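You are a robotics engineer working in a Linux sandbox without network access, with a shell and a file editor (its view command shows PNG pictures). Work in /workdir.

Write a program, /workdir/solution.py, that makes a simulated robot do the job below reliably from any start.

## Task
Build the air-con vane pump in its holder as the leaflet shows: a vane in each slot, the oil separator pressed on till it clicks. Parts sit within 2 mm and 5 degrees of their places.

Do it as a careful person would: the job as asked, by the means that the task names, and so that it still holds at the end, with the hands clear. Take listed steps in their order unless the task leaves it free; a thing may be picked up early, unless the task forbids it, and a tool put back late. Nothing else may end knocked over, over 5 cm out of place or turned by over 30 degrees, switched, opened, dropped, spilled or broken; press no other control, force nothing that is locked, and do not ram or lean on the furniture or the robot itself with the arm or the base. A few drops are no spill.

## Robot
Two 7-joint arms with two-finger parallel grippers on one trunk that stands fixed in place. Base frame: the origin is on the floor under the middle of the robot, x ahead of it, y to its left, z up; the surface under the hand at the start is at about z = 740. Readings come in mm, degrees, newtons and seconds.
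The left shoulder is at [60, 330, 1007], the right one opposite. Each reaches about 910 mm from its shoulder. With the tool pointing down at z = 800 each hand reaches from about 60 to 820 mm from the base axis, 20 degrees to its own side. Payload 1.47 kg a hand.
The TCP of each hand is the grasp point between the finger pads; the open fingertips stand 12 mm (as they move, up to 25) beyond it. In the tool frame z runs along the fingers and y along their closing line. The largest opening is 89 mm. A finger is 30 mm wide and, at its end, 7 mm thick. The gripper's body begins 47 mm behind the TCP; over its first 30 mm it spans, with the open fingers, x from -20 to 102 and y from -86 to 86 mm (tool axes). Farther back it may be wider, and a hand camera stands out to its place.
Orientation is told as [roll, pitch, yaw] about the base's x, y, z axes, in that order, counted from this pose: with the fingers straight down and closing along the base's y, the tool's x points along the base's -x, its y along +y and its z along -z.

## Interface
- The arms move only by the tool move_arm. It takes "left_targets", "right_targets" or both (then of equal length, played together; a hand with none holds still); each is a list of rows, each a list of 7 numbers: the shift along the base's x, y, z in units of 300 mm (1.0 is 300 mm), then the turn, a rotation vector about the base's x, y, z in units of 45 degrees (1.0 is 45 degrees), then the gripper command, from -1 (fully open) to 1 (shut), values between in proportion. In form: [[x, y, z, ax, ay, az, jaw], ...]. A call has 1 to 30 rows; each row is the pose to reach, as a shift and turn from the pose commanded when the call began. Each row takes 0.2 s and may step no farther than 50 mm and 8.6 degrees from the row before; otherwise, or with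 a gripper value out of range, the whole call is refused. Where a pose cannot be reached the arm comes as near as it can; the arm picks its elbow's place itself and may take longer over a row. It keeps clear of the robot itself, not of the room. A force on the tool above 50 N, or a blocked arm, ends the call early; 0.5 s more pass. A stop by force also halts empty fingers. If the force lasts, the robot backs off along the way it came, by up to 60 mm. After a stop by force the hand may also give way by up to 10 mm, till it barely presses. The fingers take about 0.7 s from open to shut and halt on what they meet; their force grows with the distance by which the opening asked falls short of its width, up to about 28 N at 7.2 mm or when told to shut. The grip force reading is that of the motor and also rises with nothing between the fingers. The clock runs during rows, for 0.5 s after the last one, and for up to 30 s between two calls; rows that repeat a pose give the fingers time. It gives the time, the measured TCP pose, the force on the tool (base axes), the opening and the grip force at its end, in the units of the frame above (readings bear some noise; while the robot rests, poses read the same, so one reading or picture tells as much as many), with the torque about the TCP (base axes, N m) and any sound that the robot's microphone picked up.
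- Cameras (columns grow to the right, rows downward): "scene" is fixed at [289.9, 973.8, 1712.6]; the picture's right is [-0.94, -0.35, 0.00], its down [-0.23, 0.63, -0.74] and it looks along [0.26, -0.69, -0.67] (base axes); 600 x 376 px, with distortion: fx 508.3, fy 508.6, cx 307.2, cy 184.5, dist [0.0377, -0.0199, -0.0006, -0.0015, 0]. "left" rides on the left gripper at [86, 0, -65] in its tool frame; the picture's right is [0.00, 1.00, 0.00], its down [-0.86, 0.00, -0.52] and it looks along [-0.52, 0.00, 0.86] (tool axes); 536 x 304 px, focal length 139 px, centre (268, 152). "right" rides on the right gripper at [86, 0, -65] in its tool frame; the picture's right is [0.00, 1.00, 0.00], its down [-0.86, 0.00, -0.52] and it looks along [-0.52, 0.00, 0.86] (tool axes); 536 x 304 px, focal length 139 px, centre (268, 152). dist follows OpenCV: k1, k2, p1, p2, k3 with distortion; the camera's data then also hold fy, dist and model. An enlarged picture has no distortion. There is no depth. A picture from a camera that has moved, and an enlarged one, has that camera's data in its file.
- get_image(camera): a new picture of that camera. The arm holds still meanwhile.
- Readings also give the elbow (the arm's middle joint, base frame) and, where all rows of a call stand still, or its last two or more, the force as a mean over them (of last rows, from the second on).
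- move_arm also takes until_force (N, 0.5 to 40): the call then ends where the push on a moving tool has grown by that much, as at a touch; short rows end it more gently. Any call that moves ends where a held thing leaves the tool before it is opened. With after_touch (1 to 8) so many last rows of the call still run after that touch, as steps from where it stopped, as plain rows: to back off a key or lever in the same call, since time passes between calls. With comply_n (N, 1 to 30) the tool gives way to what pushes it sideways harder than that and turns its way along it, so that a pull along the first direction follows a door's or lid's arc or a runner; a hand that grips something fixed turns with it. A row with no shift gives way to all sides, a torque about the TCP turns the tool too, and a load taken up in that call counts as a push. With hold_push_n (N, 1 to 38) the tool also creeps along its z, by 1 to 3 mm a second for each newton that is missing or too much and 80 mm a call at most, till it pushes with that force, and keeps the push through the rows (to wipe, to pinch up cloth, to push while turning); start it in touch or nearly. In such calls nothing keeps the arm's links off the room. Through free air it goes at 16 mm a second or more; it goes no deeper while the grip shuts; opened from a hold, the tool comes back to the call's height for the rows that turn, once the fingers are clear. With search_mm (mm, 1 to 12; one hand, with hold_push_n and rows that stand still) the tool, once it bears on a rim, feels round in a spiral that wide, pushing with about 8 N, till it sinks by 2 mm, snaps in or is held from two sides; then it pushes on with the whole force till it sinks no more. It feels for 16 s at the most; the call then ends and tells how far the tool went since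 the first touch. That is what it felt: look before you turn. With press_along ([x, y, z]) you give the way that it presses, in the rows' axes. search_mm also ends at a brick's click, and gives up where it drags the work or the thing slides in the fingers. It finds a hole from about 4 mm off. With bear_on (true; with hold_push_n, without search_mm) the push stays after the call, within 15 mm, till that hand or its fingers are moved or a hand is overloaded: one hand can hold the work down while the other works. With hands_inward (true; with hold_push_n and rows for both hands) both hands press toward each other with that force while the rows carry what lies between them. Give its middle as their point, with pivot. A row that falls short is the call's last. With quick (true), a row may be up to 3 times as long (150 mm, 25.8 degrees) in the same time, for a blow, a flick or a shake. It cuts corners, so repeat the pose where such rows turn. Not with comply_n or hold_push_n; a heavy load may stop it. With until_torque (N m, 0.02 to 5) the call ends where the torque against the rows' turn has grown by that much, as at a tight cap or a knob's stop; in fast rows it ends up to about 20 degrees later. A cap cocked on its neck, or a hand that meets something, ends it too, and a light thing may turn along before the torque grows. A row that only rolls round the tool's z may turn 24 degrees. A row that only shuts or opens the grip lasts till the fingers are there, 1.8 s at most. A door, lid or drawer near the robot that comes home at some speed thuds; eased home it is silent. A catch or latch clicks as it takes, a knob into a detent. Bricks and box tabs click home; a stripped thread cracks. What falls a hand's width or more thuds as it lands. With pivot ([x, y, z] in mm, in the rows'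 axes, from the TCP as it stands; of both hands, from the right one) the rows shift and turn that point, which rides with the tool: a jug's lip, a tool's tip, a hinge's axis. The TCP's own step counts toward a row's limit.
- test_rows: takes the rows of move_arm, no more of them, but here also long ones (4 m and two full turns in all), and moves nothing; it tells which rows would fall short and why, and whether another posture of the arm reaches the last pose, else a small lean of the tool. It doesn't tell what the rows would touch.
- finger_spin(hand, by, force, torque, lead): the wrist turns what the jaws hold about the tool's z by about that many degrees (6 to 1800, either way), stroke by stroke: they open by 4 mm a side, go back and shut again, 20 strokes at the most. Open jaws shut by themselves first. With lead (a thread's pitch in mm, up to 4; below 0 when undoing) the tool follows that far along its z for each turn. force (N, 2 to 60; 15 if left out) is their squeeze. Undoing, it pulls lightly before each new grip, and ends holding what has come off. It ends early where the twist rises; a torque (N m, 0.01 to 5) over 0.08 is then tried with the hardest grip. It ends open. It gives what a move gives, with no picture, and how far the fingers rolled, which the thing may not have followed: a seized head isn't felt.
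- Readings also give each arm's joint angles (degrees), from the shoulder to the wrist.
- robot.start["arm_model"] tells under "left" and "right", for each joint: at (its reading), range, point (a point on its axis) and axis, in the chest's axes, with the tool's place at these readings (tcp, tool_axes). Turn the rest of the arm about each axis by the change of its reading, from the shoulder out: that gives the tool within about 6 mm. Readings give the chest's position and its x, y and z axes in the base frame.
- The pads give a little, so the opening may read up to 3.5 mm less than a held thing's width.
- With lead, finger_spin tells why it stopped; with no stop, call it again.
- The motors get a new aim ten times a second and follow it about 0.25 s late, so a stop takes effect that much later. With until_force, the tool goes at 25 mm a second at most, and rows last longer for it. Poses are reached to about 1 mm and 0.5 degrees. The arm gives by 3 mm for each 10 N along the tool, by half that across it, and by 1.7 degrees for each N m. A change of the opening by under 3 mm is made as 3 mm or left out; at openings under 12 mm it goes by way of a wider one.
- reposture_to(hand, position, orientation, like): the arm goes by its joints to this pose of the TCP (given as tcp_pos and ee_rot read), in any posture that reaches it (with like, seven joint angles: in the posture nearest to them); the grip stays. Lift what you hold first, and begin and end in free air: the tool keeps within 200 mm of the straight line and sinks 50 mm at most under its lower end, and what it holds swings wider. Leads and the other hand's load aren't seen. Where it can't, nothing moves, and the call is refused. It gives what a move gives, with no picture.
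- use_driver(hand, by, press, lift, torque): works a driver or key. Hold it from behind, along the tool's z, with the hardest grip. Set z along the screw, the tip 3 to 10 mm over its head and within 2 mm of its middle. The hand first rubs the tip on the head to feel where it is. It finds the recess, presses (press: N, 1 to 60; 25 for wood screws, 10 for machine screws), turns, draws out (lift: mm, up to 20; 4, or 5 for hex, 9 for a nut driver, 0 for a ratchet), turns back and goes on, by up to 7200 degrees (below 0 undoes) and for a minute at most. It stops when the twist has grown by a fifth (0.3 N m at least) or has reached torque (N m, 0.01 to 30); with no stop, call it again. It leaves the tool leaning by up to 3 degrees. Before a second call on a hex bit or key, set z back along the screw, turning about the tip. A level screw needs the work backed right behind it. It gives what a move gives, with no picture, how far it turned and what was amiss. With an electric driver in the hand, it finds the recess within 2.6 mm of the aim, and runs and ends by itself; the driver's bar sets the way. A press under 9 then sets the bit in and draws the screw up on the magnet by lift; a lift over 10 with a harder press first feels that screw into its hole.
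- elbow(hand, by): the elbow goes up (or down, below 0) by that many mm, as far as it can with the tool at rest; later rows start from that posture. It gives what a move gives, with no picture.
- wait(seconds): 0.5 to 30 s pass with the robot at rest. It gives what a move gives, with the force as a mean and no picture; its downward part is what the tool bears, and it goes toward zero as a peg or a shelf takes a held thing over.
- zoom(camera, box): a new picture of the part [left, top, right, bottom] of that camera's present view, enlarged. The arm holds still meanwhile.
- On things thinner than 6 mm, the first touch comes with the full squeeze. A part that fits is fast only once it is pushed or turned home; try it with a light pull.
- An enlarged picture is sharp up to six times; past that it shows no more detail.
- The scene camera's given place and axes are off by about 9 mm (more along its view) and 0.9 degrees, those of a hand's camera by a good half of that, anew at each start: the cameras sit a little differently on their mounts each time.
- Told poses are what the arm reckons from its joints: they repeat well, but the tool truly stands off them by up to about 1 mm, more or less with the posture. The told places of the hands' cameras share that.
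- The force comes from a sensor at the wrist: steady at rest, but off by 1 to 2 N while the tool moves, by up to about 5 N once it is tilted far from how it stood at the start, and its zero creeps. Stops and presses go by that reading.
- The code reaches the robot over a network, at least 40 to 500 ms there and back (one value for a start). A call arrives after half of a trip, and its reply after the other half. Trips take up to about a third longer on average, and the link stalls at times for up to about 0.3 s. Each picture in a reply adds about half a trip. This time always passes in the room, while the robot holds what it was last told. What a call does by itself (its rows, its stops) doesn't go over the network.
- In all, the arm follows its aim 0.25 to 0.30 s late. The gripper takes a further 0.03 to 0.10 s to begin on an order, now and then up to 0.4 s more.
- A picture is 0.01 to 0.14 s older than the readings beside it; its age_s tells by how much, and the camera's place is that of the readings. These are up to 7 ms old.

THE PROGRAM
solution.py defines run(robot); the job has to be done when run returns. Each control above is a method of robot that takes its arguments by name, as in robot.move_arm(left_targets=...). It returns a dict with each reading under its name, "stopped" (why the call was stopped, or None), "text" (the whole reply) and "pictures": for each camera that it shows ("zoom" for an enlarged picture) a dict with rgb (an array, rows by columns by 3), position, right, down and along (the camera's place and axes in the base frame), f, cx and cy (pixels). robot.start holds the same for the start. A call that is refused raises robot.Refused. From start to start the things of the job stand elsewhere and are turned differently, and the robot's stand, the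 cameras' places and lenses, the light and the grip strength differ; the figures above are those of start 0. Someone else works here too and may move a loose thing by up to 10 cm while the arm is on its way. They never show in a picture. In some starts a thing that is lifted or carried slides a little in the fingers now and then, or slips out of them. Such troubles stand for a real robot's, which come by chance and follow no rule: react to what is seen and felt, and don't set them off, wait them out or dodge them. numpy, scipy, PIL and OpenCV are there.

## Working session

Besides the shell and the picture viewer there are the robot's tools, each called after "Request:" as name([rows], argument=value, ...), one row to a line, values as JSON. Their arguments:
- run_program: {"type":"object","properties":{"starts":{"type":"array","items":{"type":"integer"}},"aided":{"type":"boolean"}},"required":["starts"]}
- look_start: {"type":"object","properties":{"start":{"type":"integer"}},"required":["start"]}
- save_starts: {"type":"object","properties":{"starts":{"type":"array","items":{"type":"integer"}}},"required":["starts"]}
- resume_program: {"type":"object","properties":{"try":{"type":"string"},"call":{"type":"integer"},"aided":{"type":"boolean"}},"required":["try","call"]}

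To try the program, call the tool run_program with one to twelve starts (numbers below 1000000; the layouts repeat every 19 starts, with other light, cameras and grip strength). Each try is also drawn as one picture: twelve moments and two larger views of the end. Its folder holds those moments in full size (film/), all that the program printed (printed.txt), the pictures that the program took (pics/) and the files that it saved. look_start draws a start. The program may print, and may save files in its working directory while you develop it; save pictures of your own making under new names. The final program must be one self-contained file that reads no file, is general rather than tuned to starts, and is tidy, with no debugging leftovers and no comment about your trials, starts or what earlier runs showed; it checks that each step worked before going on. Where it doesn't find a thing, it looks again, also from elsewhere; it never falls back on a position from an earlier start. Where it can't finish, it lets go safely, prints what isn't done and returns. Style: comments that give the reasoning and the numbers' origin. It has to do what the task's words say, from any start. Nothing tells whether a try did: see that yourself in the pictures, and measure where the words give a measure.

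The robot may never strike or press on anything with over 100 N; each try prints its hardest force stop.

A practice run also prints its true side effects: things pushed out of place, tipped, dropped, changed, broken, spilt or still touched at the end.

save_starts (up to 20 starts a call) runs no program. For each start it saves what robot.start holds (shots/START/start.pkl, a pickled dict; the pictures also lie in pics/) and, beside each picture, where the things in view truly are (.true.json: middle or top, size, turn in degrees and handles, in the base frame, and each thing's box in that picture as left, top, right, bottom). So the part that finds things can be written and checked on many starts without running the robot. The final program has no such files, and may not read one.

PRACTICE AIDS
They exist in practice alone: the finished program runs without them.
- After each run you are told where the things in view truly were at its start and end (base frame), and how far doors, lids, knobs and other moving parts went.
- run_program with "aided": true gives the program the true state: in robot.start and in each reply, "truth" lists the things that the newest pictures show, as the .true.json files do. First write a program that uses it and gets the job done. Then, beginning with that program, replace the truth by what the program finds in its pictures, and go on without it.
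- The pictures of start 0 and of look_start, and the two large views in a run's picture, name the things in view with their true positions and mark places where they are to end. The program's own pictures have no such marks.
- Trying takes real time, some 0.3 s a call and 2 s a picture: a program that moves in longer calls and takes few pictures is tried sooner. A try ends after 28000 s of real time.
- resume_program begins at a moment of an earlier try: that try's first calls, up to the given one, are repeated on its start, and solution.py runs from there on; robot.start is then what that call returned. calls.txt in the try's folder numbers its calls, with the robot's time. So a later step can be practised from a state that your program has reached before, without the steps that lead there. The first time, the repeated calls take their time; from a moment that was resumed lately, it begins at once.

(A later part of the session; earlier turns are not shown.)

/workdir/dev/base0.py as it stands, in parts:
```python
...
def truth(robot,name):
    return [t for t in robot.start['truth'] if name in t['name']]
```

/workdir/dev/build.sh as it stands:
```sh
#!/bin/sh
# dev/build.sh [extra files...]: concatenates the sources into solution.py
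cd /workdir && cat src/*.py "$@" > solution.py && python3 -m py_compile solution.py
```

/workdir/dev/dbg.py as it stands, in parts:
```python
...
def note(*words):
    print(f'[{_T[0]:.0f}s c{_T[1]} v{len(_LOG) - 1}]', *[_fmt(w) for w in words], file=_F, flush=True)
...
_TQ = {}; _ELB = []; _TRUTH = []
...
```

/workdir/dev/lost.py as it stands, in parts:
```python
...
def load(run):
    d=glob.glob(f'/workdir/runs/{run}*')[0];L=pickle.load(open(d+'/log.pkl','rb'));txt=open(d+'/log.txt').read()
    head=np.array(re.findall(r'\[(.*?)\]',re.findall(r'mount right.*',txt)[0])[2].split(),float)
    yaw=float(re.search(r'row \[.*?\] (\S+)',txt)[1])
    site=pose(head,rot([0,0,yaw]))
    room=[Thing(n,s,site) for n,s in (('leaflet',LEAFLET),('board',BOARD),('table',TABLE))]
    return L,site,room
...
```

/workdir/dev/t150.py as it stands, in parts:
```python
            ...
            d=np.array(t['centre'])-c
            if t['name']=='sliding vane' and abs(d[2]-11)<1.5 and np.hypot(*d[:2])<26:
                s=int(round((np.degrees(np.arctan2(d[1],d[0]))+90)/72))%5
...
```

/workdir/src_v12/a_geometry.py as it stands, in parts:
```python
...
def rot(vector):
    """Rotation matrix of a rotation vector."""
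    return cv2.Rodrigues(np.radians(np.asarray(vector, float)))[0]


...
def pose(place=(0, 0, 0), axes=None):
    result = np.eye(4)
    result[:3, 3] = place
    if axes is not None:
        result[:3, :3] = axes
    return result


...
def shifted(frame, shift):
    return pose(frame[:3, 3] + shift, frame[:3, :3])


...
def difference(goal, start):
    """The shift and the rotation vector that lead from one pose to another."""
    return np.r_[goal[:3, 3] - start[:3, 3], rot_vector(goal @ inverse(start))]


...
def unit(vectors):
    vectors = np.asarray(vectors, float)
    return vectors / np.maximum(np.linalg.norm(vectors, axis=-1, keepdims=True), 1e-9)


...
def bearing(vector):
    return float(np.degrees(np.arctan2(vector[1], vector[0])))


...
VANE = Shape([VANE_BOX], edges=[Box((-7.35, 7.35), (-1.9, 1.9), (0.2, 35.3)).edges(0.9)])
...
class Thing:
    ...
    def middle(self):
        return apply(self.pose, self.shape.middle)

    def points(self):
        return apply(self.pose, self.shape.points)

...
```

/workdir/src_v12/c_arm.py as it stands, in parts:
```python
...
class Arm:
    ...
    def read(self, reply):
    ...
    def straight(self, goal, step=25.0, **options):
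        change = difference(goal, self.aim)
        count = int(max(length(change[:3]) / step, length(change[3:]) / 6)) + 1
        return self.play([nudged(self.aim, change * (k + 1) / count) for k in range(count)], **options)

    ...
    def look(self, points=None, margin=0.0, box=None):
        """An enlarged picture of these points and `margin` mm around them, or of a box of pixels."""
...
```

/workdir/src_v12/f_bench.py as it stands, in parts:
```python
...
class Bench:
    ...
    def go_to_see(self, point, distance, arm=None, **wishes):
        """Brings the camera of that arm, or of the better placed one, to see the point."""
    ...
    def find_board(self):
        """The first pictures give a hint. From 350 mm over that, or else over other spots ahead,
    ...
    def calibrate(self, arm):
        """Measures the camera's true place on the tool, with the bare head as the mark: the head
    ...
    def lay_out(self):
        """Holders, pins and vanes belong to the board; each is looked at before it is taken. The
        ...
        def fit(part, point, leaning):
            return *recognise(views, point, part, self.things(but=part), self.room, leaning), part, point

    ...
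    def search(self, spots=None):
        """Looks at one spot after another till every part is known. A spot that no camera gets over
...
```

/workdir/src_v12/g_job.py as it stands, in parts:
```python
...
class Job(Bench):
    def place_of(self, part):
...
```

```bash
cd /workdir; cat > dev/x_lean.py <<'E'


# ---- experiment: lean at release, no cylinder ----
LEANS = [-3, -1.5, 1.5, 3, 4.5]
_po = Job.place_of
def _place_of(self, part):
    f = _po(self, part)
    if part.shape is VANE:
        lean = self.leans[self.vanes.index(part)]
        return f @ pose([max(-lean, 0) * 0.3, 0, 0], rot([0, lean, 0]))
    return f
Job.place_of = _place_of
def _build(self):
    self.leans = list(np.roll(LEANS, int(abs(self.left.tool[0, 3]) * 10) % 5))
    self.find_board()
    self.head.pose = self.site
    for arm in self.arms:
        self.calibrate(arm)
    self.lay_out()
    self.search()
    for part in [self.rotor, *self.vanes]:
        self.fit(part)
    arm = self.go_to_see(self.rotor.middle(), 170)
    arm.look(self.head.points(), 14)
    tr = _TRUTH[-1][1]
    c = np.array([t for t in tr if 'rotor' in t['name']][0]['centre'])
    out = []
    for t in tr:
        d = np.array(t['centre']) - c
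        if t['name'] == 'sliding vane' and np.hypot(*d[:2]) < 60:
            s = int(round((bearing(d) - bearing(self.rotor.pose[:3, 0])) / 72)) % 5
            out.append((float(self.leans[s]), s, round(float(np.hypot(*d[:2])), 1)))
    note('RESULT', sorted(out))
Job.build = _build
E
dev/build.sh dev/dbg.py dev/x_lean.py; python3 -c "
import pickle
T=pickle.load(open('runs/052_start184/truth.pkl','rb'))
print([t for t in T[70][1] if 'vane' in t['name']][:2])"
```

```text
[{'name': 'sliding vane', 'centre': [612.0, 84.0, 816.0], 'size': [15.0, 4.0, 36.0], 'yaw': -22.0, 'tilt': 0, 'foot_top_z': [798.0, 833.0]}, {'name': 'sliding vane', 'centre': [608.0, 104.0, 816.0], 'size': [15.0, 4.0, 36.0], 'yaw': -130.0, 'tilt': 0, 'foot_top_z': [798.0, 833.0]}]
```

Request:
run_program(starts=[184,185,181,182,188,189], aided=true)

```text
start 184: the program ran to its end; ended at 571 s after 338 calls; force stops 0; side effects: none; picture: runs/056_start184/film.png
truly, at the start (base frame, mm): dowel pin middle [582.0, 205.0, 779.0], turned -90.0 degrees; oval-bore cylinder middle [459.0, 308.0, 767.0], turned 160.0 degrees; slotted rotor middle [687.0, 137.0, 799.0], turned 75.0 degrees; sliding vane middle [547.0, -10.0, 770.0], turned -90.0 degrees; sliding vane middle [547.0, -48.0, 770.0], turned -90.0 degrees; sliding vane middle [547.0, -86.0, 770.0], turned -90.0 degrees; sliding vane middle [547.0, -124.0, 770.0], turned -90.0 degrees; sliding vane middle [547.0, -162.0, 770.0], turned -90.0 degrees; compressor rear plate middle [633.0, -141.0, 765.0], turned -97.0 degrees; oil separator middle [400.0, -103.0, 758.0], turned -58.0 degrees; compressor front head middle [597.0, 90.0, 776.0], turned -90.0 degrees; red work board middle [627.0, 90.0, 766.0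], turned -90.0 degrees
truly, at the end (base frame, mm): dowel pin middle [582.0, 205.0, 779.0], turned -90.0 degrees; oval-bore cylinder middle [459.0, 308.0, 767.0], turned 160.0 degrees; slotted rotor middle [597.0, 91.0, 805.0], turned 51.0 degrees; sliding vane middle [676.0, 52.0, 754.0], turned 41.0 degrees; sliding vane middle [608.0, 104.0, 816.0], turned -128.0 degrees; sliding vane middle [588.0, 105.0, 816.0], turned -57.0 degrees; sliding vane middle [581.0, 86.0, 816.0], turned 15.0 degrees; sliding vane middle [597.0, 73.0, 816.0], turned -94.0 degrees; compressor rear plate middle [633.0, -141.0, 765.0], turned -97.0 degrees; oil separator middle [400.0, -103.0, 758.0], turned -58.0 degrees; yellow patch lead middle [555.0, 840.0, 742.0]
Not fitted: dowel pin 1, dowel pin 2, cylinder, rear plate, oil separator.

start 185: the program ran to its end; ended at 550 s after 327 calls; force stops 0; side effects: none; picture: runs/056_start185/film.png
truly, at the start (base frame, mm): dowel pin middle [527.0, 105.0, 779.0], turned -90.0 degrees; dowel pin middle [582.0, 105.0, 779.0], turned -90.0 degrees; oval-bore cylinder middle [695.0, 228.0, 770.0], turned 104.0 degrees; slotted rotor middle [734.0, 94.0, 799.0], turned 125.0 degrees; sliding vane middle [547.0, -110.0, 770.0], turned -90.0 degrees; sliding vane middle [547.0, -148.0, 770.0], turned -90.0 degrees; sliding vane middle [547.0, -186.0, 770.0], turned -90.0 degrees; sliding vane middle [547.0, -224.0, 770.0], turned -90.0 degrees; sliding vane middle [547.0, -262.0, 770.0], turned -90.0 degrees; compressor rear plate middle [459.0, -247.0, 762.0], turned 166.0 degrees; oil separator middle [442.0, -107.0, 758.0], turned -175.0 degrees; compressor front head middle [597.0, -10.0, 776.0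], turned -90.0 degrees
truly, at the end (base frame, mm): dowel pin middle [582.0, 105.0, 779.0], turned -90.0 degrees; oval-bore cylinder middle [695.0, 228.0, 770.0], turned 104.0 degrees; slotted rotor middle [597.0, -9.0, 805.0], turned 125.0 degrees; sliding vane middle [608.0, 4.0, 816.0], turned -127.0 degrees; sliding vane middle [543.0, 78.0, 754.0], turned 17.0 degrees; sliding vane middle [581.0, -14.0, 816.0], turned -163.0 degrees; sliding vane middle [597.0, -26.0, 816.0], turned -92.0 degrees; sliding vane middle [615.0, -15.0, 816.0], turned -19.0 degrees; compressor rear plate middle [459.0, -247.0, 762.0], turned 166.0 degrees; oil separator middle [442.0, -107.0, 758.0], turned -175.0 degrees; yellow patch lead middle [555.0, 740.0, 742.0]; yellow banana plug middle [688.0, 714.0, 746.0], turned 90.0 degrees; yellow banana plug middle [688.0, 766.0, 746.0], turned 90.0 degrees
Not fitted: dowel pin 1, dowel pin 2, cylinder, rear plate, oil separator.

start 181: the program ran to its end; ended at 641 s after 299 calls; force stops 0; side effects: none; picture: runs/056_start181/film.png
truly, at the start (base frame, mm): dowel pin middle [577.0, 155.0, 779.0], turned -90.0 degrees; dowel pin middle [632.0, 155.0, 779.0], turned -90.0 degrees; oval-bore cylinder middle [563.0, 290.0, 770.0], turned 121.0 degrees; slotted rotor middle [667.0, -112.0, 799.0], turned -18.0 degrees; sliding vane middle [597.0, -60.0, 770.0], turned -90.0 degrees; sliding vane middle [597.0, -98.0, 770.0], turned -90.0 degrees; sliding vane middle [597.0, -136.0, 770.0], turned -90.0 degrees; sliding vane middle [597.0, -174.0, 770.0], turned -90.0 degrees; sliding vane middle [597.0, -212.0, 770.0], turned -90.0 degrees; compressor rear plate middle [773.0, -129.0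, 765.0], turned 76.0 degrees; oil separator middle [742.0, -228.0, 770.0], turned -132.0 degrees; compressor front head middle [647.0, 40.0, 776.0], turned -90.0 degrees
truly, at the end (base frame, mm): dowel pin middle [577.0, 155.0, 779.0], turned -90.0 degrees; dowel pin middle [632.0, 155.0, 779.0], turned -90.0 degrees; oval-bore cylinder middle [563.0, 290.0, 770.0], turned 121.0 degrees; slotted rotor middle [647.0, 40.0, 805.0], turned -20.0 degrees; sliding vane middle [658.0, 54.0, 816.0], turned -128.0 degrees; sliding vane middle [638.0, 55.0, 816.0], turned -56.0 degrees; sliding vane middle [629.0, 36.0, 816.0], turned 16.0 degrees; sliding vane middle [636.0, -46.0, 754.0], turned -17.0 degrees; sliding vane middle [663.0, 34.0, 816.0], turned -20.0 degrees; compressor rear plate middle [773.0, -129.0, 765.0], turned 76.0 degrees; oil separator middle [742.0, -228.0, 770.0], turned -132.0 degrees; yellow patch lead middle [605.0, 790.0, 742.0]
Not fitted: dowel pin 1, dowel pin 2, cylinder, rear plate, oil separator.

start 182: the program ran to its end; ended at 483 s after 280 calls; force stops 0; side effects: none; picture: runs/056_start182/film.png
truly, at the start (base frame, mm): dowel pin middle [577.0, 155.0, 779.0], turned -90.0 degrees; dowel pin middle [632.0, 155.0, 779.0], turned -90.0 degrees; oval-bore cylinder middle [536.0, 260.0, 770.0], turned 117.0 degrees; slotted rotor middle [790.0, 264.0, 799.0], turned 145.0 degrees; sliding vane middle [597.0, -60.0, 770.0], turned -90.0 degrees; sliding vane middle [597.0, -98.0, 770.0], turned -90.0 degrees; sliding vane middle [597.0, -136.0, 770.0], turned -90.0 degrees; sliding vane middle [597.0, -174.0, 770.0], turned -90.0 degrees; sliding vane middle [597.0, -212.0, 770.0], turned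 -90.0 degrees; compressor rear plate middle [678.0, -246.0, 763.0], turned -123.0 degrees; oil separator middle [541.0, 44.0, 770.0], turned 111.0 degrees; compressor front head middle [647.0, 40.0, 776.0], turned -90.0 degrees; red work board middle [677.0, 40.0, 766.0], turned -90.0 degrees
truly, at the end (base frame, mm): dowel pin middle [577.0, 155.0, 779.0], turned -90.0 degrees; dowel pin middle [632.0, 155.0, 779.0], turned -90.0 degrees; oval-bore cylinder middle [536.0, 260.0, 770.0], turned 117.0 degrees; slotted rotor middle [647.0, 40.0, 805.0], turned 125.0 degrees; sliding vane middle [715.0, 17.0, 759.0], turned -8.0 degrees; sliding vane middle [658.0, 54.0, 816.0], turned -127.0 degrees; sliding vane middle [637.0, 55.0, 816.0], turned 125.0 degrees; sliding vane middle [631.0, 35.0, 816.0], turned 17.0 degrees; sliding vane middle [647.0, 21.0, 816.0], turned -91.0 degrees; compressor rear plate middle [678.0, -246.0, 763.0], turned -123.0 degrees; oil separator middle [541.0, 44.0, 770.0], turned 111.0 degrees; yellow patch lead middle [605.0, 790.0, 742.0]
Not fitted: dowel pin 1, dowel pin 2, cylinder, rear plate, oil separator.

start 188: the program ran to its end; ended at 530 s after 318 calls; force stops 0; side effects: none; picture: runs/056_start188/film.png
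truly, at the start (base frame, mm): dowel pin middle [527.0, 205.0, 779.0], turned -90.0 degrees; dowel pin middle [582.0, 205.0, 779.0], turned -90.0 degrees; oval-bore cylinder middle [566.0, 341.0, 770.0], turned 66.0 degrees; slotted rotor middle [648.0, 186.0, 799.0], turned -11.0 degrees; sliding vane middle [547.0, -10.0, 770.0], turned -90.0 degrees; sliding vane middle [547.0, -48.0, 770.0], turned -90.0 degrees; sliding vane middle [547.0, -86.0, 770.0], turned -90.0 degrees; sliding vane middle [547.0, -124.0, 770.0], turned -90.0 degrees; sliding vane middle [547.0, -162.0, 770.0], turned -90.0 degrees; compressor rear plate middle [648.0, -195.0, 763.0], turned 52.0 degrees; oil separator middle [401.0, 48.0, 757.0], turned 149.0 degrees; compressor front head middle [597.0, 90.0, 776.0], turned -90.0 degrees; red work board middle [627.0, 90.0, 766.0], turned -90.0 degrees
truly, at the end (base frame, mm): dowel pin middle [582.0, 205.0, 779.0], turned -90.0 degrees; oval-bore cylinder middle [566.0, 341.0, 770.0], turned 66.0 degrees; slotted rotor middle [597.0, 91.0, 805.0], turned -19.0 degrees; sliding vane middle [607.0, 104.0, 816.0], turned -127.0 degrees; sliding vane middle [558.0, 142.0, 770.0], turned 131.0 degrees; sliding vane middle [580.0, 86.0, 816.0], turned 16.0 degrees; sliding vane middle [596.0, 72.0, 816.0], turned -91.0 degrees; sliding vane middle [615.0, 84.0, 816.0], turned -19.0 degrees; compressor rear plate middle [648.0, -196.0, 763.0], turned 52.0 degrees; oil separator middle [401.0, 48.0, 757.0], turned 149.0 degrees; yellow patch lead middle [555.0, 840.0, 742.0]
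Not fitted: dowel pin 1, dowel pin 2, cylinder, rear plate, oil separator.

start 189: the program ran to its end; ended at 765 s after 369 calls; force stops 0; side effects: none; picture: runs/056_start189/film.png
truly, at the start (base frame, mm): dowel pin middle [582.0, 55.0, 779.0], turned -90.0 degrees; oval-bore cylinder middle [700.0, 160.0, 770.0], turned 122.0 degrees; slotted rotor middle [637.0, 45.0, 799.0], turned -165.0 degrees; sliding vane middle [547.0, -160.0, 770.0], turned -90.0 degrees; sliding vane middle [547.0, -198.0, 770.0], turned -90.0 degrees; sliding vane middle [547.0, -236.0, 770.0], turned -90.0 degrees; sliding vane middle [547.0, -274.0, 770.0], turned -90.0 degrees; sliding vane middle [547.0, -312.0, 770.0], turned -90.0 degrees; compressor rear plate middle [723.0, -211.0, 765.0], turned -88.0 degrees; oil separator middle [595.0, -285.0, 770.0], turned 157.0 degrees; compressor front head middle [597.0, -60.0, 776.0], turned -90.0 degrees; red work board middle [627.0, -60.0, 766.0], turned -90.0 degrees
truly, at the end (base frame, mm): dowel pin middle [527.0, 55.0, 779.0], turned -90.0 degrees; dowel pin middle [582.0, 55.0, 779.0], turned -90.0 degrees; oval-bore cylinder middle [700.0, 160.0, 770.0], turned 122.0 degrees; slotted rotor middle [597.0, -59.0, 805.0], turned -162.0 degrees; sliding vane middle [607.0, -46.0, 816.0], turned -126.0 degrees; sliding vane middle [587.0, -44.0, 816.0], turned -54.0 degrees; sliding vane middle [579.0, -65.0, 816.0], turned -162.0 degrees; sliding vane middle [595.0, -125.0, 770.0], turned -94.0 degrees; sliding vane middle [614.0, -65.0, 816.0], turned -18.0 degrees; compressor rear plate middle [723.0, -211.0, 765.0], turned -88.0 degrees; oil separator middle [595.0, -285.0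, 770.0], turned 157.0 degrees; yellow patch lead middle [555.0, 690.0, 742.0]; yellow banana plug middle [688.0, 664.0, 746.0], turned 90.0 degrees; yellow banana plug middle [688.0, 716.0, 746.0], turned 90.0 degrees
Not fitted: dowel pin 1, dowel pin 2, cylinder, rear plate, oil separator.
```

```bash
cd /workdir; grep -h RESULT runs/056*/log.txt; grep -hE "plan vane|inward|eased" runs/056_start184/log.txt runs/056_start182/log.txt| cut -c1-120
```

```text
[636s c298 v53] RESULT [(-1.5, 4, 17.1), (1.5, 0, 17.8), (3.0, 1, 17.5), (4.5, 2, 18.4)]
[479s c279 v51] RESULT [(-1.5, 1, 17.8), (1.5, 2, 18.0), (3.0, 3, 16.8), (4.5, 4, 19.0)]
[567s c337 v59] RESULT [(-1.5, 1, 17.0), (1.5, 2, 16.6), (3.0, 3, 16.8), (4.5, 4, 18.0)]
[546s c326 v56] RESULT [(-3.0, 4, 19.0), (-1.5, 0, 17.0), (3.0, 2, 16.8), (4.5, 3, 17.0)]
[526s c317 v56] RESULT [(-1.5, 2, 17.7), (1.5, 3, 19.0), (3.0, 4, 19.3), (4.5, 0, 16.4)]
[759s c368 v67] RESULT [(-1.5, 4, 18.0), (1.5, 0, 16.4), (3.0, 1, 18.0), (4.5, 2, 19.0)]
[257s c125 v36] plan vane 1 left [ 9.   -0.   48.75] 0.00 18 4
[294s c148 v39] inward 0.09
[295s c149 v39] inward -2.80
[296s c150 v39] eased -0.35
[302s c155 v39] plan vane 2 left [ 7.5   0.   48.75] 0.00 16 4
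[371s c206 v45] inward -0.69
[372s c207 v45] inward -2.02
[373s c208 v45] eased -1.46
[379s c213 v45] plan vane 3 left [ 6.    0.   48.75] 0.00 16 4
[445s c257 v51] inward -0.65
[446s c258 v51] inward -2.34
[446s c259 v51] eased -1.15
[453s c264 v51] plan vane 4 left [ 6.    0.   48.75] 0.00 16 4
[489s c289 v54] inward -0.14
[490s c290 v54] inward -0.96
[491s c291 v54] inward -3.10
[492s c292 v54] eased -1.02
[498s c297 v54] plan vane 5 right [-6.    0.   48.75] 0.00 18 4
[551s c327 v58] inward -2.36
[552s c328 v58] eased -1.26
[235s c113 v34] plan vane 1 left [ 9.   -0.   48.75] 0.00 18 4
[270s c136 v37] inward -1.49
[271s c137 v37] eased 0.31
[277s c142 v37] plan vane 2 left [ 7.5   0.   48.75] 0.00 16 4
[314s c167 v40] inward -0.65
[315s c168 v40] inward -2.03
[316s c169 v40] eased -1.24
[322s c174 v40] plan vane 3 right [ 6.   -0.   48.75] 0.00 16 4
[376s c204 v44] inward -1.10
[376s c205 v44] inward -2.94
[377s c206 v44] eased -1.36
[384s c211 v44] plan vane 4 right [ 6.    0.   48.75] 0.00 16 4
[417s c236 v47] inward -0.38
[418s c237 v47] inward -2.14
[419s c238 v47] eased -0.47
[425s c243 v47] plan vane 5 right [-6.    0.   48.75] 0.00 18 4
[458s c266 v50] inward -0.18
[460s c267 v50] inward -1.57
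[460s c268 v50] eased -0.09
```

```bash
cd /workdir; cat > dev/t151.py <<'E'
import pickle,sys,glob,re,numpy as np,os
rows=[]
for r in sorted(sum([glob.glob(f'/workdir/runs/{a}*') for a in sys.argv[1:]],[])):
    if not os.path.exists(f'{r}/truth.pkl'): continue
    T=pickle.load(open(f'{r}/truth.pkl','rb'))
    S={};H={}
    for k,tr in T:
        ro=[t for t in tr if 'rotor' in t['name']]
        if not ro or abs(ro[0]['centre'][2]-805)>1: continue
        c=np.array(ro[0]['centre'])
        for t in tr:
            d=np.array(t['centre'])-c
            if t['name']=='sliding vane' and np.hypot(*d[:2])<26:
                s=int(round((np.degrees(np.arctan2(d[1],d[0]))+90)/72))%5
                if abs(d[2]-11)<1.5: S.setdefault(s,[]).append(np.hypot(*d[:2]))
                else: H[s]=t
    slips=len(re.findall('slipped|slid ',open(f'{r}/log.txt').read()))
    for s,v in sorted(S.items()):
        if s in H: rows.append((np.mean(v),r[-12:],-90+72*s,H[s].get('tilt'),H[s]['foot_top_z'],slips))
print(len(rows), [x[3] for x in rows])
for x in sorted(rows,key=lambda x:x[0]):
    if x[0]>18.5 or x[3]>1: print(f'{x[0]:.1f}',*x[1:])
E
python3 dev/t151.py 04 050 051 052 053 054
```

```text
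50 [1, 1, 0, 1, 1, 2, 1, 0, 1, 0, 0, 1, 1, 1, 1, 1, 1, 1, 0, 0, 1, 0, 0, 0, 0, 180, 0, 1, 0, 180, 0, 1, 1, 1, 1, 1, 0, 1, 1, 1, 0, 0, 2, 3, 0, 1, 0, 0, 1, 0]
17.0 052_start165 -90 2 [846.0, 882.0] 2
17.2 052_start186 54 2 [848.0, 884.0] 4
17.4 052_start183 -90 180 [847.0, 883.0] 9
17.8 052_start183 198 180 [848.0, 884.0] 9
18.7 052_start186 126 3 [848.0, 884.0] 4
18.7 052_start162 198 1 [848.0, 884.0] 5
18.8 053_start180 54 0 [849.0, 885.0] 4
19.0 053_start180 -90 1 [847.0, 883.0] 4
19.4 052_start183 54 1 [848.0, 883.0] 9
19.4 052_start162 126 1 [848.0, 884.0] 5
19.4 053_start180 126 1 [848.0, 884.0] 4
```

```bash
cd /workdir; cat > dev/x_lean.py <<'E'


# ---- experiment: lean at release, no cylinder ----
_po = Job.place_of
def _place_of(self, part):
    f = _po(self, part)
    if part.shape is VANE:
        return f @ pose([0, 0, 0], rot([0, 1.5, 0]))
    return f
Job.place_of = _place_of
def _seat(self, arm):
    before, frame = arm.force, self.place_of(arm.held)
    inward = -unit(frame[:3, 0] * [1, 1, 0])
    t0, p0 = _TQ[arm.side].copy(), arm.tool
    def tell(w):
        d = difference(arm.tool, p0)
        note(w, (before - arm.force) @ inward, 'tq', 1000 * (_TQ[arm.side] - t0) @ frame[:3, 1], 'fz', (arm.force - before)[2], 'x', d[:3] @ inward, 'rot', d[3:] @ frame[:3, 1],
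             'levers', arm.tool[2, 3] - arm.held.pose[2, 3], arm.tool[2, 3] - frame[2, 3] - 36, 'lean', np.degrees(-arm.held.pose[:3, 2] @ inward))
    for _ in range(3):
        arm.straight(shifted(arm.aim, 1.2 * inward))
        tell('inward')
        if (before - arm.force) @ inward > 1.3:
            for _ in range(3):
                push = (before - arm.force) @ inward
                if push < 0.6: break
                arm.straight(shifted(arm.aim, -min(0.7 * push, 1.4) * inward))
                tell('eased')
            return True
    return False
Job.seat_vane = _seat
def _build(self):
    self.find_board()
    self.head.pose = self.site
    for arm in self.arms:
        self.calibrate(arm)
    self.lay_out()
    self.search()
    for part in [self.rotor, *self.vanes]:
        self.fit(part)
    arm = self.go_to_see(self.rotor.middle(), 170)
    arm.look(self.head.points(), 14)
    tr = _TRUTH[-1][1]
    c = np.array([t for t in tr if 'rotor' in t['name']][0]['centre'])
    out = []
    for t in tr:
        d = np.array(t['centre']) - c
        if t['name'] == 'sliding vane' and np.hypot(*d[:2]) < 60:
            s = int(round((bearing(d) - bearing(self.rotor.pose[:3, 0])) / 72)) % 5
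            out.append((s, round(float(np.hypot(*d[:2])), 1)))
    note('RESULT', sorted(out))
Job.build = _build
E
dev/build.sh dev/dbg.py dev/x_lean.py
```

```text
(no output)
```

Request:
run_program(starts=[162,183,186,187,193,195,180,192], aided=true)

```text
start 162: the program ran to its end; ended at 555 s after 303 calls; force stops 0; side effects: none; picture: runs/057_start162/film.png
truly, at the start (base frame, mm): dowel pin middle [577.0, 155.0, 779.0], turned -90.0 degrees; dowel pin middle [632.0, 155.0, 779.0], turned -90.0 degrees; oval-bore cylinder middle [563.0, 290.0, 770.0], turned 121.0 degrees; slotted rotor middle [667.0, -112.0, 799.0], turned -18.0 degrees; sliding vane middle [597.0, -60.0, 770.0], turned -90.0 degrees; sliding vane middle [597.0, -98.0, 770.0], turned -90.0 degrees; sliding vane middle [597.0, -136.0, 770.0], turned -90.0 degrees; sliding vane middle [597.0, -174.0, 770.0], turned -90.0 degrees; sliding vane middle [597.0, -212.0, 770.0], turned -90.0 degrees; compressor rear plate middle [773.0, -129.0, 765.0], turned 76.0 degrees; oil separator middle [742.0, -228.0, 770.0], turned -132.0 degrees; compressor front head middle [647.0, 40.0, 776.0], turned -90.0 degrees; red work board middle [677.0, 40.0, 766.0], turned -90.0 degrees
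truly, at the end (base frame, mm): oval-bore cylinder middle [563.0, 290.0, 770.0], turned 121.0 degrees; slotted rotor middle [647.0, 40.0, 805.0], turned -20.0 degrees; sliding vane middle [658.0, 53.0, 816.0], turned -128.0 degrees; sliding vane middle [638.0, 54.0, 816.0], turned -55.0 degrees; sliding vane middle [578.0, 0.0, 754.0], turned 164.0 degrees; sliding vane middle [647.0, 23.0, 816.0], turned -91.0 degrees; sliding vane middle [663.0, 34.0, 816.0], turned -20.0 degrees; compressor rear plate middle [773.0, -129.0, 765.0], turned 76.0 degrees; oil separator middle [742.0, -228.0, 770.0], turned -132.0 degrees; yellow patch lead middle [605.0, 790.0, 742.0]
Not fitted: dowel pin 1, dowel pin 2, cylinder, rear plate, oil separator.

start 183: the program ran to its end; ended at 675 s after 368 calls; force stops 0; side effects: none; picture: runs/057_start183/film.png
truly, at the start (base frame, mm): dowel pin middle [527.0, 155.0, 779.0], turned -90.0 degrees; dowel pin middle [582.0, 155.0, 779.0], turned -90.0 degrees; oval-bore cylinder middle [461.0, 64.0, 767.0], turned -60.0 degrees; slotted rotor middle [733.0, 204.0, 799.0], turned -131.0 degrees; sliding vane middle [547.0, -60.0, 770.0], turned -90.0 degrees; sliding vane middle [547.0, -98.0, 770.0], turned -90.0 degrees; sliding vane middle [547.0, -136.0, 770.0], turned -90.0 degrees; sliding vane middle [547.0, -174.0, 770.0], turned -90.0 degrees; sliding vane middle [547.0, -212.0, 770.0], turned -90.0 degrees; compressor rear plate middle [472.0, -130.0, 764.0], turned 17.0 degrees; oil separator middle [647.0, 138.0, 770.0], turned 167.0 degrees; compressor front head middle [597.0, 40.0, 776.0], turned -90.0 degrees; red work board middle [627.0, 40.0, 766.0], turned -90.0 degrees
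truly, at the end (base frame, mm): dowel pin middle [526.0, 155.0, 779.0], turned -90.0 degrees; dowel pin middle [581.0, 155.0, 779.0], turned -90.0 degrees; oval-bore cylinder middle [461.0, 64.0, 767.0], turned -60.0 degrees; slotted rotor middle [596.0, 40.0, 805.0], turned -162.0 degrees; sliding vane middle [586.0, 54.0, 816.0], turned -54.0 degrees; sliding vane middle [576.0, 33.0, 816.0], turned -162.0 degrees; sliding vane middle [580.0, -41.0, 754.0], turned 135.0 degrees; sliding vane middle [677.0, 13.0, 759.0], turned -177.0 degrees; sliding vane middle [607.0, 55.0, 816.0], turned -126.0 degrees; compressor rear plate middle [472.0, -130.0, 764.0], turned 17.0 degrees; oil separator middle [647.0, 138.0, 770.0], turned 167.0 degrees; yellow patch lead middle [555.0, 790.0, 742.0]; yellow banana plug middle [688.0, 764.0, 746.0], turned 90.0 degrees
Not fitted: dowel pin 1, dowel pin 2, cylinder, rear plate, oil separator.

start 186: the program ran to its end; ended at 477 s after 283 calls; force stops 0; side effects: none; picture: runs/057_start186/film.png
truly, at the start (base frame, mm): dowel pin middle [577.0, 105.0, 779.0], turned -90.0 degrees; dowel pin middle [632.0, 105.0, 779.0], turned -90.0 degrees; oval-bore cylinder middle [492.0, 170.0, 765.0], turned -14.0 degrees; slotted rotor middle [773.0, -143.0, 799.0], turned -107.0 degrees; sliding vane middle [597.0, -110.0, 770.0], turned -90.0 degrees; sliding vane middle [597.0, -148.0, 770.0], turned -90.0 degrees; sliding vane middle [597.0, -186.0, 770.0], turned -90.0 degrees; sliding vane middle [597.0, -224.0, 770.0], turned -90.0 degrees; sliding vane middle [597.0, -262.0, 770.0], turned -90.0 degrees; compressor rear plate middle [733.0, -303.0, 762.0], turned 26.0 degrees; oil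 separator middle [480.0, -179.0, 758.0], turned -18.0 degrees; compressor front head middle [647.0, -10.0, 776.0], turned -90.0 degrees
truly, at the end (base frame, mm): dowel pin middle [632.0, 105.0, 779.0], turned -90.0 degrees; oval-bore cylinder middle [492.0, 170.0, 765.0], turned -14.0 degrees; slotted rotor middle [647.0, -10.0, 805.0], turned -90.0 degrees; sliding vane middle [658.0, 4.0, 816.0], turned -126.0 degrees; sliding vane middle [637.0, 4.0, 816.0], turned -54.0 degrees; sliding vane middle [631.0, -15.0, 816.0], turned -161.0 degrees; sliding vane middle [647.0, -28.0, 816.0], turned -90.0 degrees; sliding vane middle [664.0, -16.0, 816.0], turned -18.0 degrees; compressor rear plate middle [733.0, -303.0, 762.0], turned 26.0 degrees; oil separator middle [480.0, -179.0, 758.0], turned -18.0 degrees; yellow patch lead middle [605.0, 740.0, 742.0]; yellow banana plug middle [738.0, 714.0, 746.0], turned 90.0 degrees
Not fitted: dowel pin 1, dowel pin 2, cylinder, rear plate, oil separator.

start 187: the program ran to its end; ended at 527 s after 304 calls; force stops 0; side effects: none; picture: runs/057_start187/film.png
truly, at the start (base frame, mm): dowel pin middle [527.0, 205.0, 779.0], turned -90.0 degrees; dowel pin middle [582.0, 205.0, 779.0], turned -90.0 degrees; oval-bore cylinder middle [497.0, 341.0, 770.0], turned -151.0 degrees; slotted rotor middle [494.0, -12.0, 799.0], turned 91.0 degrees; sliding vane middle [547.0, -10.0, 770.0], turned -90.0 degrees; sliding vane middle [547.0, -48.0, 770.0], turned -90.0 degrees; sliding vane middle [547.0, -86.0, 770.0], turned -90.0 degrees; sliding vane middle [547.0, -124.0, 770.0], turned -90.0 degrees; sliding vane middle [547.0, -162.0, 770.0], turned -90.0 degrees; compressor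 rear plate middle [465.0, -181.0, 763.0], turned 14.0 degrees; oil separator middle [654.0, -41.0, 770.0], turned 170.0 degrees; compressor front head middle [597.0, 90.0, 776.0], turned -90.0 degrees; red work board middle [627.0, 90.0, 766.0], turned -90.0 degrees
truly, at the end (base frame, mm): dowel pin middle [582.0, 205.0, 779.0], turned -90.0 degrees; oval-bore cylinder middle [497.0, 341.0, 770.0], turned -151.0 degrees; slotted rotor middle [597.0, 91.0, 805.0], turned 126.0 degrees; sliding vane middle [608.0, 106.0, 816.0], turned -126.0 degrees; sliding vane middle [587.0, 104.0, 816.0], turned -54.0 degrees; sliding vane middle [581.0, 85.0, 816.0], turned 18.0 degrees; sliding vane middle [597.0, 73.0, 816.0], turned -89.0 degrees; sliding vane middle [614.0, 85.0, 816.0], turned -18.0 degrees; compressor rear plate middle [465.0, -181.0, 763.0], turned 14.0 degrees; oil separator middle [654.0, -41.0, 770.0], turned 170.0 degrees; yellow patch lead middle [556.0, 840.0, 742.0]
Not fitted: dowel pin 1, dowel pin 2, cylinder, rear plate, oil separator.

start 193: the program ran to its end; ended at 955 s after 411 calls; force stops 0; side effects: none; picture: runs/057_start193/film.png
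truly, at the start (base frame, mm): dowel pin middle [577.0, 155.0, 779.0], turned -90.0 degrees; dowel pin middle [632.0, 155.0, 779.0], turned -90.0 degrees; oval-bore cylinder middle [647.0, 245.0, 770.0], turned 168.0 degrees; slotted rotor middle [782.0, 142.0, 799.0], turned -144.0 degrees; sliding vane middle [597.0, -60.0, 770.0], turned -90.0 degrees; sliding vane middle [597.0, -98.0, 770.0], turned -90.0 degrees; sliding vane middle [597.0, -136.0, 770.0], turned -90.0 degrees; sliding vane middle [597.0, -174.0, 770.0], turned -90.0 degrees; sliding vane middle [597.0, -212.0, 770.0], turned -90.0 degrees; compressor rear plate middle [524.0, -123.0, 764.0], turned -167.0 degrees; oil separator middle [617.0, -275.0, 758.0], turned -49.0 degrees; compressor front head middle [647.0, 40.0, 776.0], turned -90.0 degrees; red work board middle [677.0, 40.0, 766.0], turned -90.0 degrees
truly, at the end (base frame, mm): dowel pin middle [577.0, 155.0, 779.0], turned -90.0 degrees; dowel pin middle [632.0, 155.0, 779.0], turned -90.0 degrees; oval-bore cylinder middle [647.0, 245.0, 770.0], turned 168.0 degrees; slotted rotor middle [648.0, 40.0, 805.0], turned -163.0 degrees; sliding vane middle [666.0, 34.0, 816.0], turned -19.0 degrees; sliding vane middle [658.0, 54.0, 816.0], turned -127.0 degrees; sliding vane middle [636.0, 56.0, 816.0], turned -55.0 degrees; sliding vane middle [631.0, 35.0, 816.0], turned -163.0 degrees; sliding vane middle [647.0, 22.0, 816.0], turned -91.0 degrees; compressor rear plate middle [523.0, -123.0, 764.0], turned -167.0 degrees; oil separator middle [617.0, -275.0, 758.0], turned -49.0 degrees; yellow patch lead middle [605.0, 790.0, 742.0]
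Not fitted: dowel pin 1, dowel pin 2, cylinder, rear plate, oil separator.

start 195: the program ran to its end; ended at 643 s after 344 calls; force stops 0; side effects: none; picture: runs/057_start195/film.png
truly, at the start (base frame, mm): dowel pin middle [577.0, 105.0, 779.0], turned -90.0 degrees; dowel pin middle [632.0, 105.0, 779.0], turned -90.0 degrees; oval-bore cylinder middle [776.0, 234.0, 770.0], turned 91.0 degrees; slotted rotor middle [510.0, 83.0, 787.0], turned 116.0 degrees; sliding vane middle [597.0, -110.0, 770.0], turned -90.0 degrees; sliding vane middle [597.0, -148.0, 770.0], turned -90.0 degrees; sliding vane middle [597.0, -186.0, 770.0], turned -90.0 degrees; sliding vane middle [597.0, -224.0, 770.0], turned -90.0 degrees; sliding vane middle [597.0, -262.0, 770.0], turned -90.0 degrees; compressor rear plate middle [546.0, -341.0, 753.0], turned -73.0 degrees; oil separator middle [552.0, -210.0, 770.0], turned 132.0 degrees; compressor front head middle [647.0, -10.0, 776.0], turned -90.0 degrees; red work board middle [677.0, -10.0, 766.0], turned -90.0 degrees
truly, at the end (base frame, mm): dowel pin middle [577.0, 105.0, 779.0], turned -90.0 degrees; dowel pin middle [632.0, 105.0, 779.0], turned -90.0 degrees; oval-bore cylinder middle [776.0, 234.0, 770.0], turned 91.0 degrees; slotted rotor middle [646.0, -10.0, 805.0], turned 129.0 degrees; sliding vane middle [656.0, 4.0, 816.0], turned -123.0 degrees; sliding vane middle [636.0, 3.0, 816.0], turned -52.0 degrees; sliding vane middle [629.0, -16.0, 816.0], turned 21.0 degrees; sliding vane middle [647.0, -27.0, 816.0], turned -87.0 degrees; sliding vane middle [664.0, -15.0, 816.0], turned -15.0 degrees; compressor rear plate middle [546.0, -341.0, 753.0], turned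 -73.0 degrees; oil separator middle [552.0, -210.0, 770.0], turned 132.0 degrees; yellow patch lead middle [605.0, 740.0, 742.0]; yellow banana plug middle [738.0, 714.0, 746.0], turned 90.0 degrees
Not fitted: dowel pin 1, dowel pin 2, cylinder, rear plate, oil separator.

start 180: the program ran to its end; ended at 697 s after 390 calls; force stops 0; side effects: none; picture: runs/057_start180/film.png
truly, at the start (base frame, mm): dowel pin middle [627.0, 255.0, 779.0], turned -90.0 degrees; dowel pin middle [682.0, 255.0, 779.0], turned -90.0 degrees; oval-bore cylinder middle [690.0, 362.0, 770.0], turned 137.0 degrees; slotted rotor middle [825.0, 347.0, 799.0], turned 126.0 degrees; sliding vane middle [647.0, 40.0, 770.0], turned -90.0 degrees; sliding vane middle [647.0, 2.0, 770.0], turned -90.0 degrees; sliding vane middle [647.0, -36.0, 770.0], turned -90.0 degrees; sliding vane middle [647.0, -74.0, 770.0], turned -90.0 degrees; sliding vane middle [647.0, -112.0, 770.0], turned -90.0 degrees; compressor rear plate middle [727.0, -200.0, 753.0], turned -120.0 degrees; oil separator middle [538.0, 21.0, 758.0], turned -48.0 degrees; compressor front head middle [697.0, 140.0, 776.0], turned -90.0 degrees
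truly, at the end (base frame, mm): dowel pin middle [627.0, 255.0, 779.0], turned -90.0 degrees; dowel pin middle [682.0, 255.0, 779.0], turned -90.0 degrees; oval-bore cylinder middle [690.0, 362.0, 770.0], turned 137.0 degrees; slotted rotor middle [697.0, 141.0, 805.0], turned 125.0 degrees; sliding vane middle [708.0, 154.0, 816.0], turned -127.0 degrees; sliding vane middle [684.0, 159.0, 816.0], turned -54.0 degrees; sliding vane middle [680.0, 135.0, 816.0], turned 17.0 degrees; sliding vane middle [697.0, 123.0, 816.0], turned -91.0 degrees; sliding vane middle [714.0, 135.0, 816.0], turned -20.0 degrees; compressor rear plate middle [727.0, -200.0, 753.0], turned -120.0 degrees; oil separator middle [538.0, 21.0, 758.0], turned -48.0 degrees
Not fitted: dowel pin 1, dowel pin 2, cylinder, rear plate, oil separator.

start 192: the program ran to its end; ended at 603 s after 306 calls; force stops 0; side effects: none; picture: runs/057_start192/film.png
truly, at the start (base frame, mm): dowel pin middle [527.0, 205.0, 779.0], turned -90.0 degrees; dowel pin middle [582.0, 205.0, 779.0], turned -90.0 degrees; oval-bore cylinder middle [469.0, 128.0, 768.0], turned 27.0 degrees; slotted rotor middle [747.0, 177.0, 799.0], turned -129.0 degrees; sliding vane middle [547.0, -10.0, 770.0], turned -90.0 degrees; sliding vane middle [547.0, -48.0, 770.0], turned -90.0 degrees; sliding vane middle [547.0, -86.0, 770.0], turned -90.0 degrees; sliding vane middle [547.0, -124.0, 770.0], turned -90.0 degrees; sliding vane middle [547.0, -162.0, 770.0], turned -90.0 degrees; compressor rear plate middle [474.0, -192.0, 763.0], turned 173.0 degrees; oil separator middle [666.0, -200.0, 765.0], turned 28.0 degrees; compressor front head middle [597.0, 90.0, 776.0], turned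 -90.0 degrees; red work board middle [627.0, 90.0, 766.0], turned -90.0 degrees
truly, at the end (base frame, mm): dowel pin middle [582.0, 205.0, 779.0], turned -90.0 degrees; oval-bore cylinder middle [469.0, 128.0, 768.0], turned 27.0 degrees; slotted rotor middle [597.0, 90.0, 805.0], turned -161.0 degrees; sliding vane middle [615.0, 85.0, 816.0], turned -17.0 degrees; sliding vane middle [607.0, 104.0, 816.0], turned -125.0 degrees; sliding vane middle [586.0, 105.0, 816.0], turned -53.0 degrees; sliding vane middle [582.0, 85.0, 816.0], turned 19.0 degrees; sliding vane middle [598.0, 73.0, 816.0], turned -89.0 degrees; compressor rear plate middle [474.0, -192.0, 763.0], turned 173.0 degrees; oil separator middle [666.0, -200.0, 765.0], turned 28.0 degrees; yellow patch lead middle [555.0, 840.0, 742.0]
Not fitted: dowel pin 1, dowel pin 2, cylinder, rear plate, oil separator.
```

```bash
cd /workdir; cat > dev/t152.py <<'E'
import sys,glob,re,numpy as np
for r in sorted(glob.glob(f'/workdir/runs/{sys.argv[1]}*')):
    cur=None;info={};res={}
    for l in open(f'{r}/log.txt'):
        m=re.search(r'plan vane (\d) (\w+) (\[.*\]) (\S+) (\S+)',l)
        if m: cur=int(m[1])-1; info[cur]=dict(plan=m[2][0]+' '+m[4][:-3],inw=[],eased=[])
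        m=re.search(r'\] (inward|eased) (\S+) tq (\S+) fz (\S+) x (\S+) rot (\S+) levers (\S+) (\S+) lean (\S+)',l)
        if m: info[cur]['inw' if m[1]=='inward' else 'eased'].append([float(x) for x in m.groups()[1:]])
        m=re.search(r'RESULT (.*)',l)
        if m: res=dict(eval(m[1]))
    for s,i in info.items():
        a=i['inw'][-1]; e=i['eased'][-1] if i['eased'] else a
        print(r[-3:],s,res.get(s,'OUT'),i['plan'],f'F {a[0]:.1f} arm {a[1]/a[0]:.0f} ({a[5]:.0f}/{a[6]:.0f}) x {a[3]:.1f} lean {a[7]:.1f} | F {e[0]:.1f} x {e[3]:.1f} lean {e[7]:.1f}')
E
python3 dev/t152.py 057
```

```text
162 0 17.0 l 0 F 2.2 arm -20 (47/29) x 2.5 lean 1.3 | F 0.2 x 1.6 lean 1.5
162 1 16.6 l 0 F 1.7 arm -30 (49/29) x 0.3 lean 1.4 | F -0.4 x -0.6 lean 1.5
162 2 OUT r 0 F 2.6 arm -11 (47/38) x 0.5 lean 1.3 | F 0.4 x 0.5 lean 1.4
162 3 17.0 r 0 F 2.1 arm -48 (48/28) x 1.2 lean 1.6 | F 0.4 x -0.1 lean 1.8
162 4 17.1 r 8 F 2.1 arm -25 (50/31) x 1.2 lean 1.3 | F -0.2 x -0.2 lean 1.5
180 0 17.0 l 0 F 2.1 arm -76 (49/28) x 1.1 lean 1.8 | F -0.6 x -0.3 lean 2.1
180 1 22.2 l 0 F 1.6 arm -75 (48/31) x 1.8 lean 1.6 | F 0.5 x 1.8 lean 1.7
180 2 18.0 l 0 F 2.5 arm -43 (47/28) x 1.9 lean 1.3 | F 0.6 x 1.8 lean 1.5
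180 3 18.0 l 8 F 2.0 arm -25 (51/29) x 2.5 lean 1.4 | F -0.3 x 2.0 lean 1.6
180 4 18.0 l 16 F 3.0 arm -15 (52/36) x 3.2 lean 1.0 | F -0.1 x 2.4 lean 1.3
183 0 17.2 r 0 F 1.4 arm -50 (49/29) x 1.7 lean 1.2 | F -0.3 x 1.0 lean 1.4
183 1 21.2 r 0 F 1.6 arm -67 (49/28) x 0.5 lean 1.5 | F -0.4 x -0.3 lean 1.7
183 2 OUT r 0 F 1.9 arm -37 (49/28) x 1.6 lean 1.3 | F -0.2 x 0.9 lean 1.6
183 3 OUT r 0 F 1.7 arm -47 (49/29) x 0.3 lean 1.6 | F -0.3 x -0.1 lean 1.9
183 4 18.6 r 0 F 2.6 arm -39 (48/29) x 2.7 lean 1.4 | F 0.2 x 1.2 lean 1.7
186 0 17.8 r 8 F 1.9 arm -19 (50/30) x 2.1 lean 1.5 | F 0.1 x 1.4 lean 1.8
186 1 17.2 r 0 F 1.4 arm -74 (49/28) x 1.6 lean 1.5 | F -0.2 x 0.8 lean 1.7
186 2 16.8 r 0 F 1.9 arm 0 (46/30) x 0.4 lean 1.3 | F -0.2 x -0.1 lean 1.3
186 3 18.0 r 0 F 2.3 arm -17 (49/27) x 0.8 lean 1.1 | F -0.5 x -0.1 lean 1.3
186 4 18.0 r 0 F 2.4 arm -46 (49/29) x 1.6 lean 1.1 | F 0.1 x 0.0 lean 1.4
187 0 18.6 l 0 F 1.8 arm -50 (49/28) x 1.7 lean 1.1 | F 0.1 x 0.6 lean 1.3
187 1 16.4 l 0 F 1.9 arm -19 (48/29) x 0.9 lean 1.1 | F 0.2 x 0.2 lean 1.2
187 2 17.1 l 0 F 2.1 arm -35 (47/27) x 1.3 lean 1.4 | F 0.4 x 0.2 lean 1.6
187 3 18.0 l 0 F 1.9 arm -63 (49/29) x 2.3 lean 1.0 | F 0.1 x 1.8 lean 1.4
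187 4 18.0 r 8 F 2.8 arm -28 (51/30) x 2.4 lean 1.2 | F -0.4 x 1.2 lean 1.7
192 0 18.7 l 0 F 2.6 arm -18 (48/29) x 2.1 lean 1.4 | F 0.4 x 0.4 lean 1.6
192 1 17.2 l 0 F 2.6 arm -40 (49/29) x 1.1 lean 1.1 | F -0.1 x 0.1 lean 1.4
192 2 18.6 l 0 F 2.8 arm -38 (49/28) x 1.4 lean 1.3 | F 0.0 x 0.5 lean 1.4
192 3 15.8 l 0 F 1.8 arm -38 (47/28) x 2.1 lean 1.1 | F -0.2 x 1.4 lean 1.4
192 4 17.0 r 0 F 1.7 arm -24 (46/31) x 1.7 lean 1.6 | F 0.1 x 1.2 lean 1.9
193 0 19.0 l 0 F 2.8 arm -46 (47/30) x 2.6 lean 0.9 | F -0.0 x 0.8 lean 1.2
193 1 17.2 l 0 F 2.5 arm -45 (47/29) x 2.2 lean 1.0 | F 0.0 x 2.1 lean 1.3
193 2 20.0 l 0 F 1.9 arm -23 (49/28) x 2.3 lean 1.1 | F 0.1 x 1.7 lean 1.4
193 3 17.7 r 0 F 3.0 arm -49 (50/30) x 1.6 lean 1.3 | F -0.1 x 0.3 lean 1.6
193 4 18.0 r 0 F 1.3 arm -16 (47/29) x 1.1 lean 1.3 | F -0.2 x 0.2 lean 1.5
195 0 17.2 r 8 F 1.4 arm -79 (50/31) x 1.0 lean 1.4 | F -0.4 x 0.4 lean 1.7
195 1 16.4 r 0 F 1.9 arm -48 (47/29) x 1.7 lean 1.4 | F 0.1 x 1.1 lean 1.7
195 2 18.0 r 0 F 1.6 arm -55 (46/28) x 1.9 lean 1.1 | F -0.2 x 1.1 lean 1.4
195 3 17.0 r 0 F 1.8 arm -28 (49/31) x 2.4 lean 1.2 | F 0.1 x 2.2 lean 1.4
195 4 18.7 r 0 F 2.1 arm -63 (49/28) x 0.5 lean 1.5 | F 0.6 x 0.4 lean 1.6
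```

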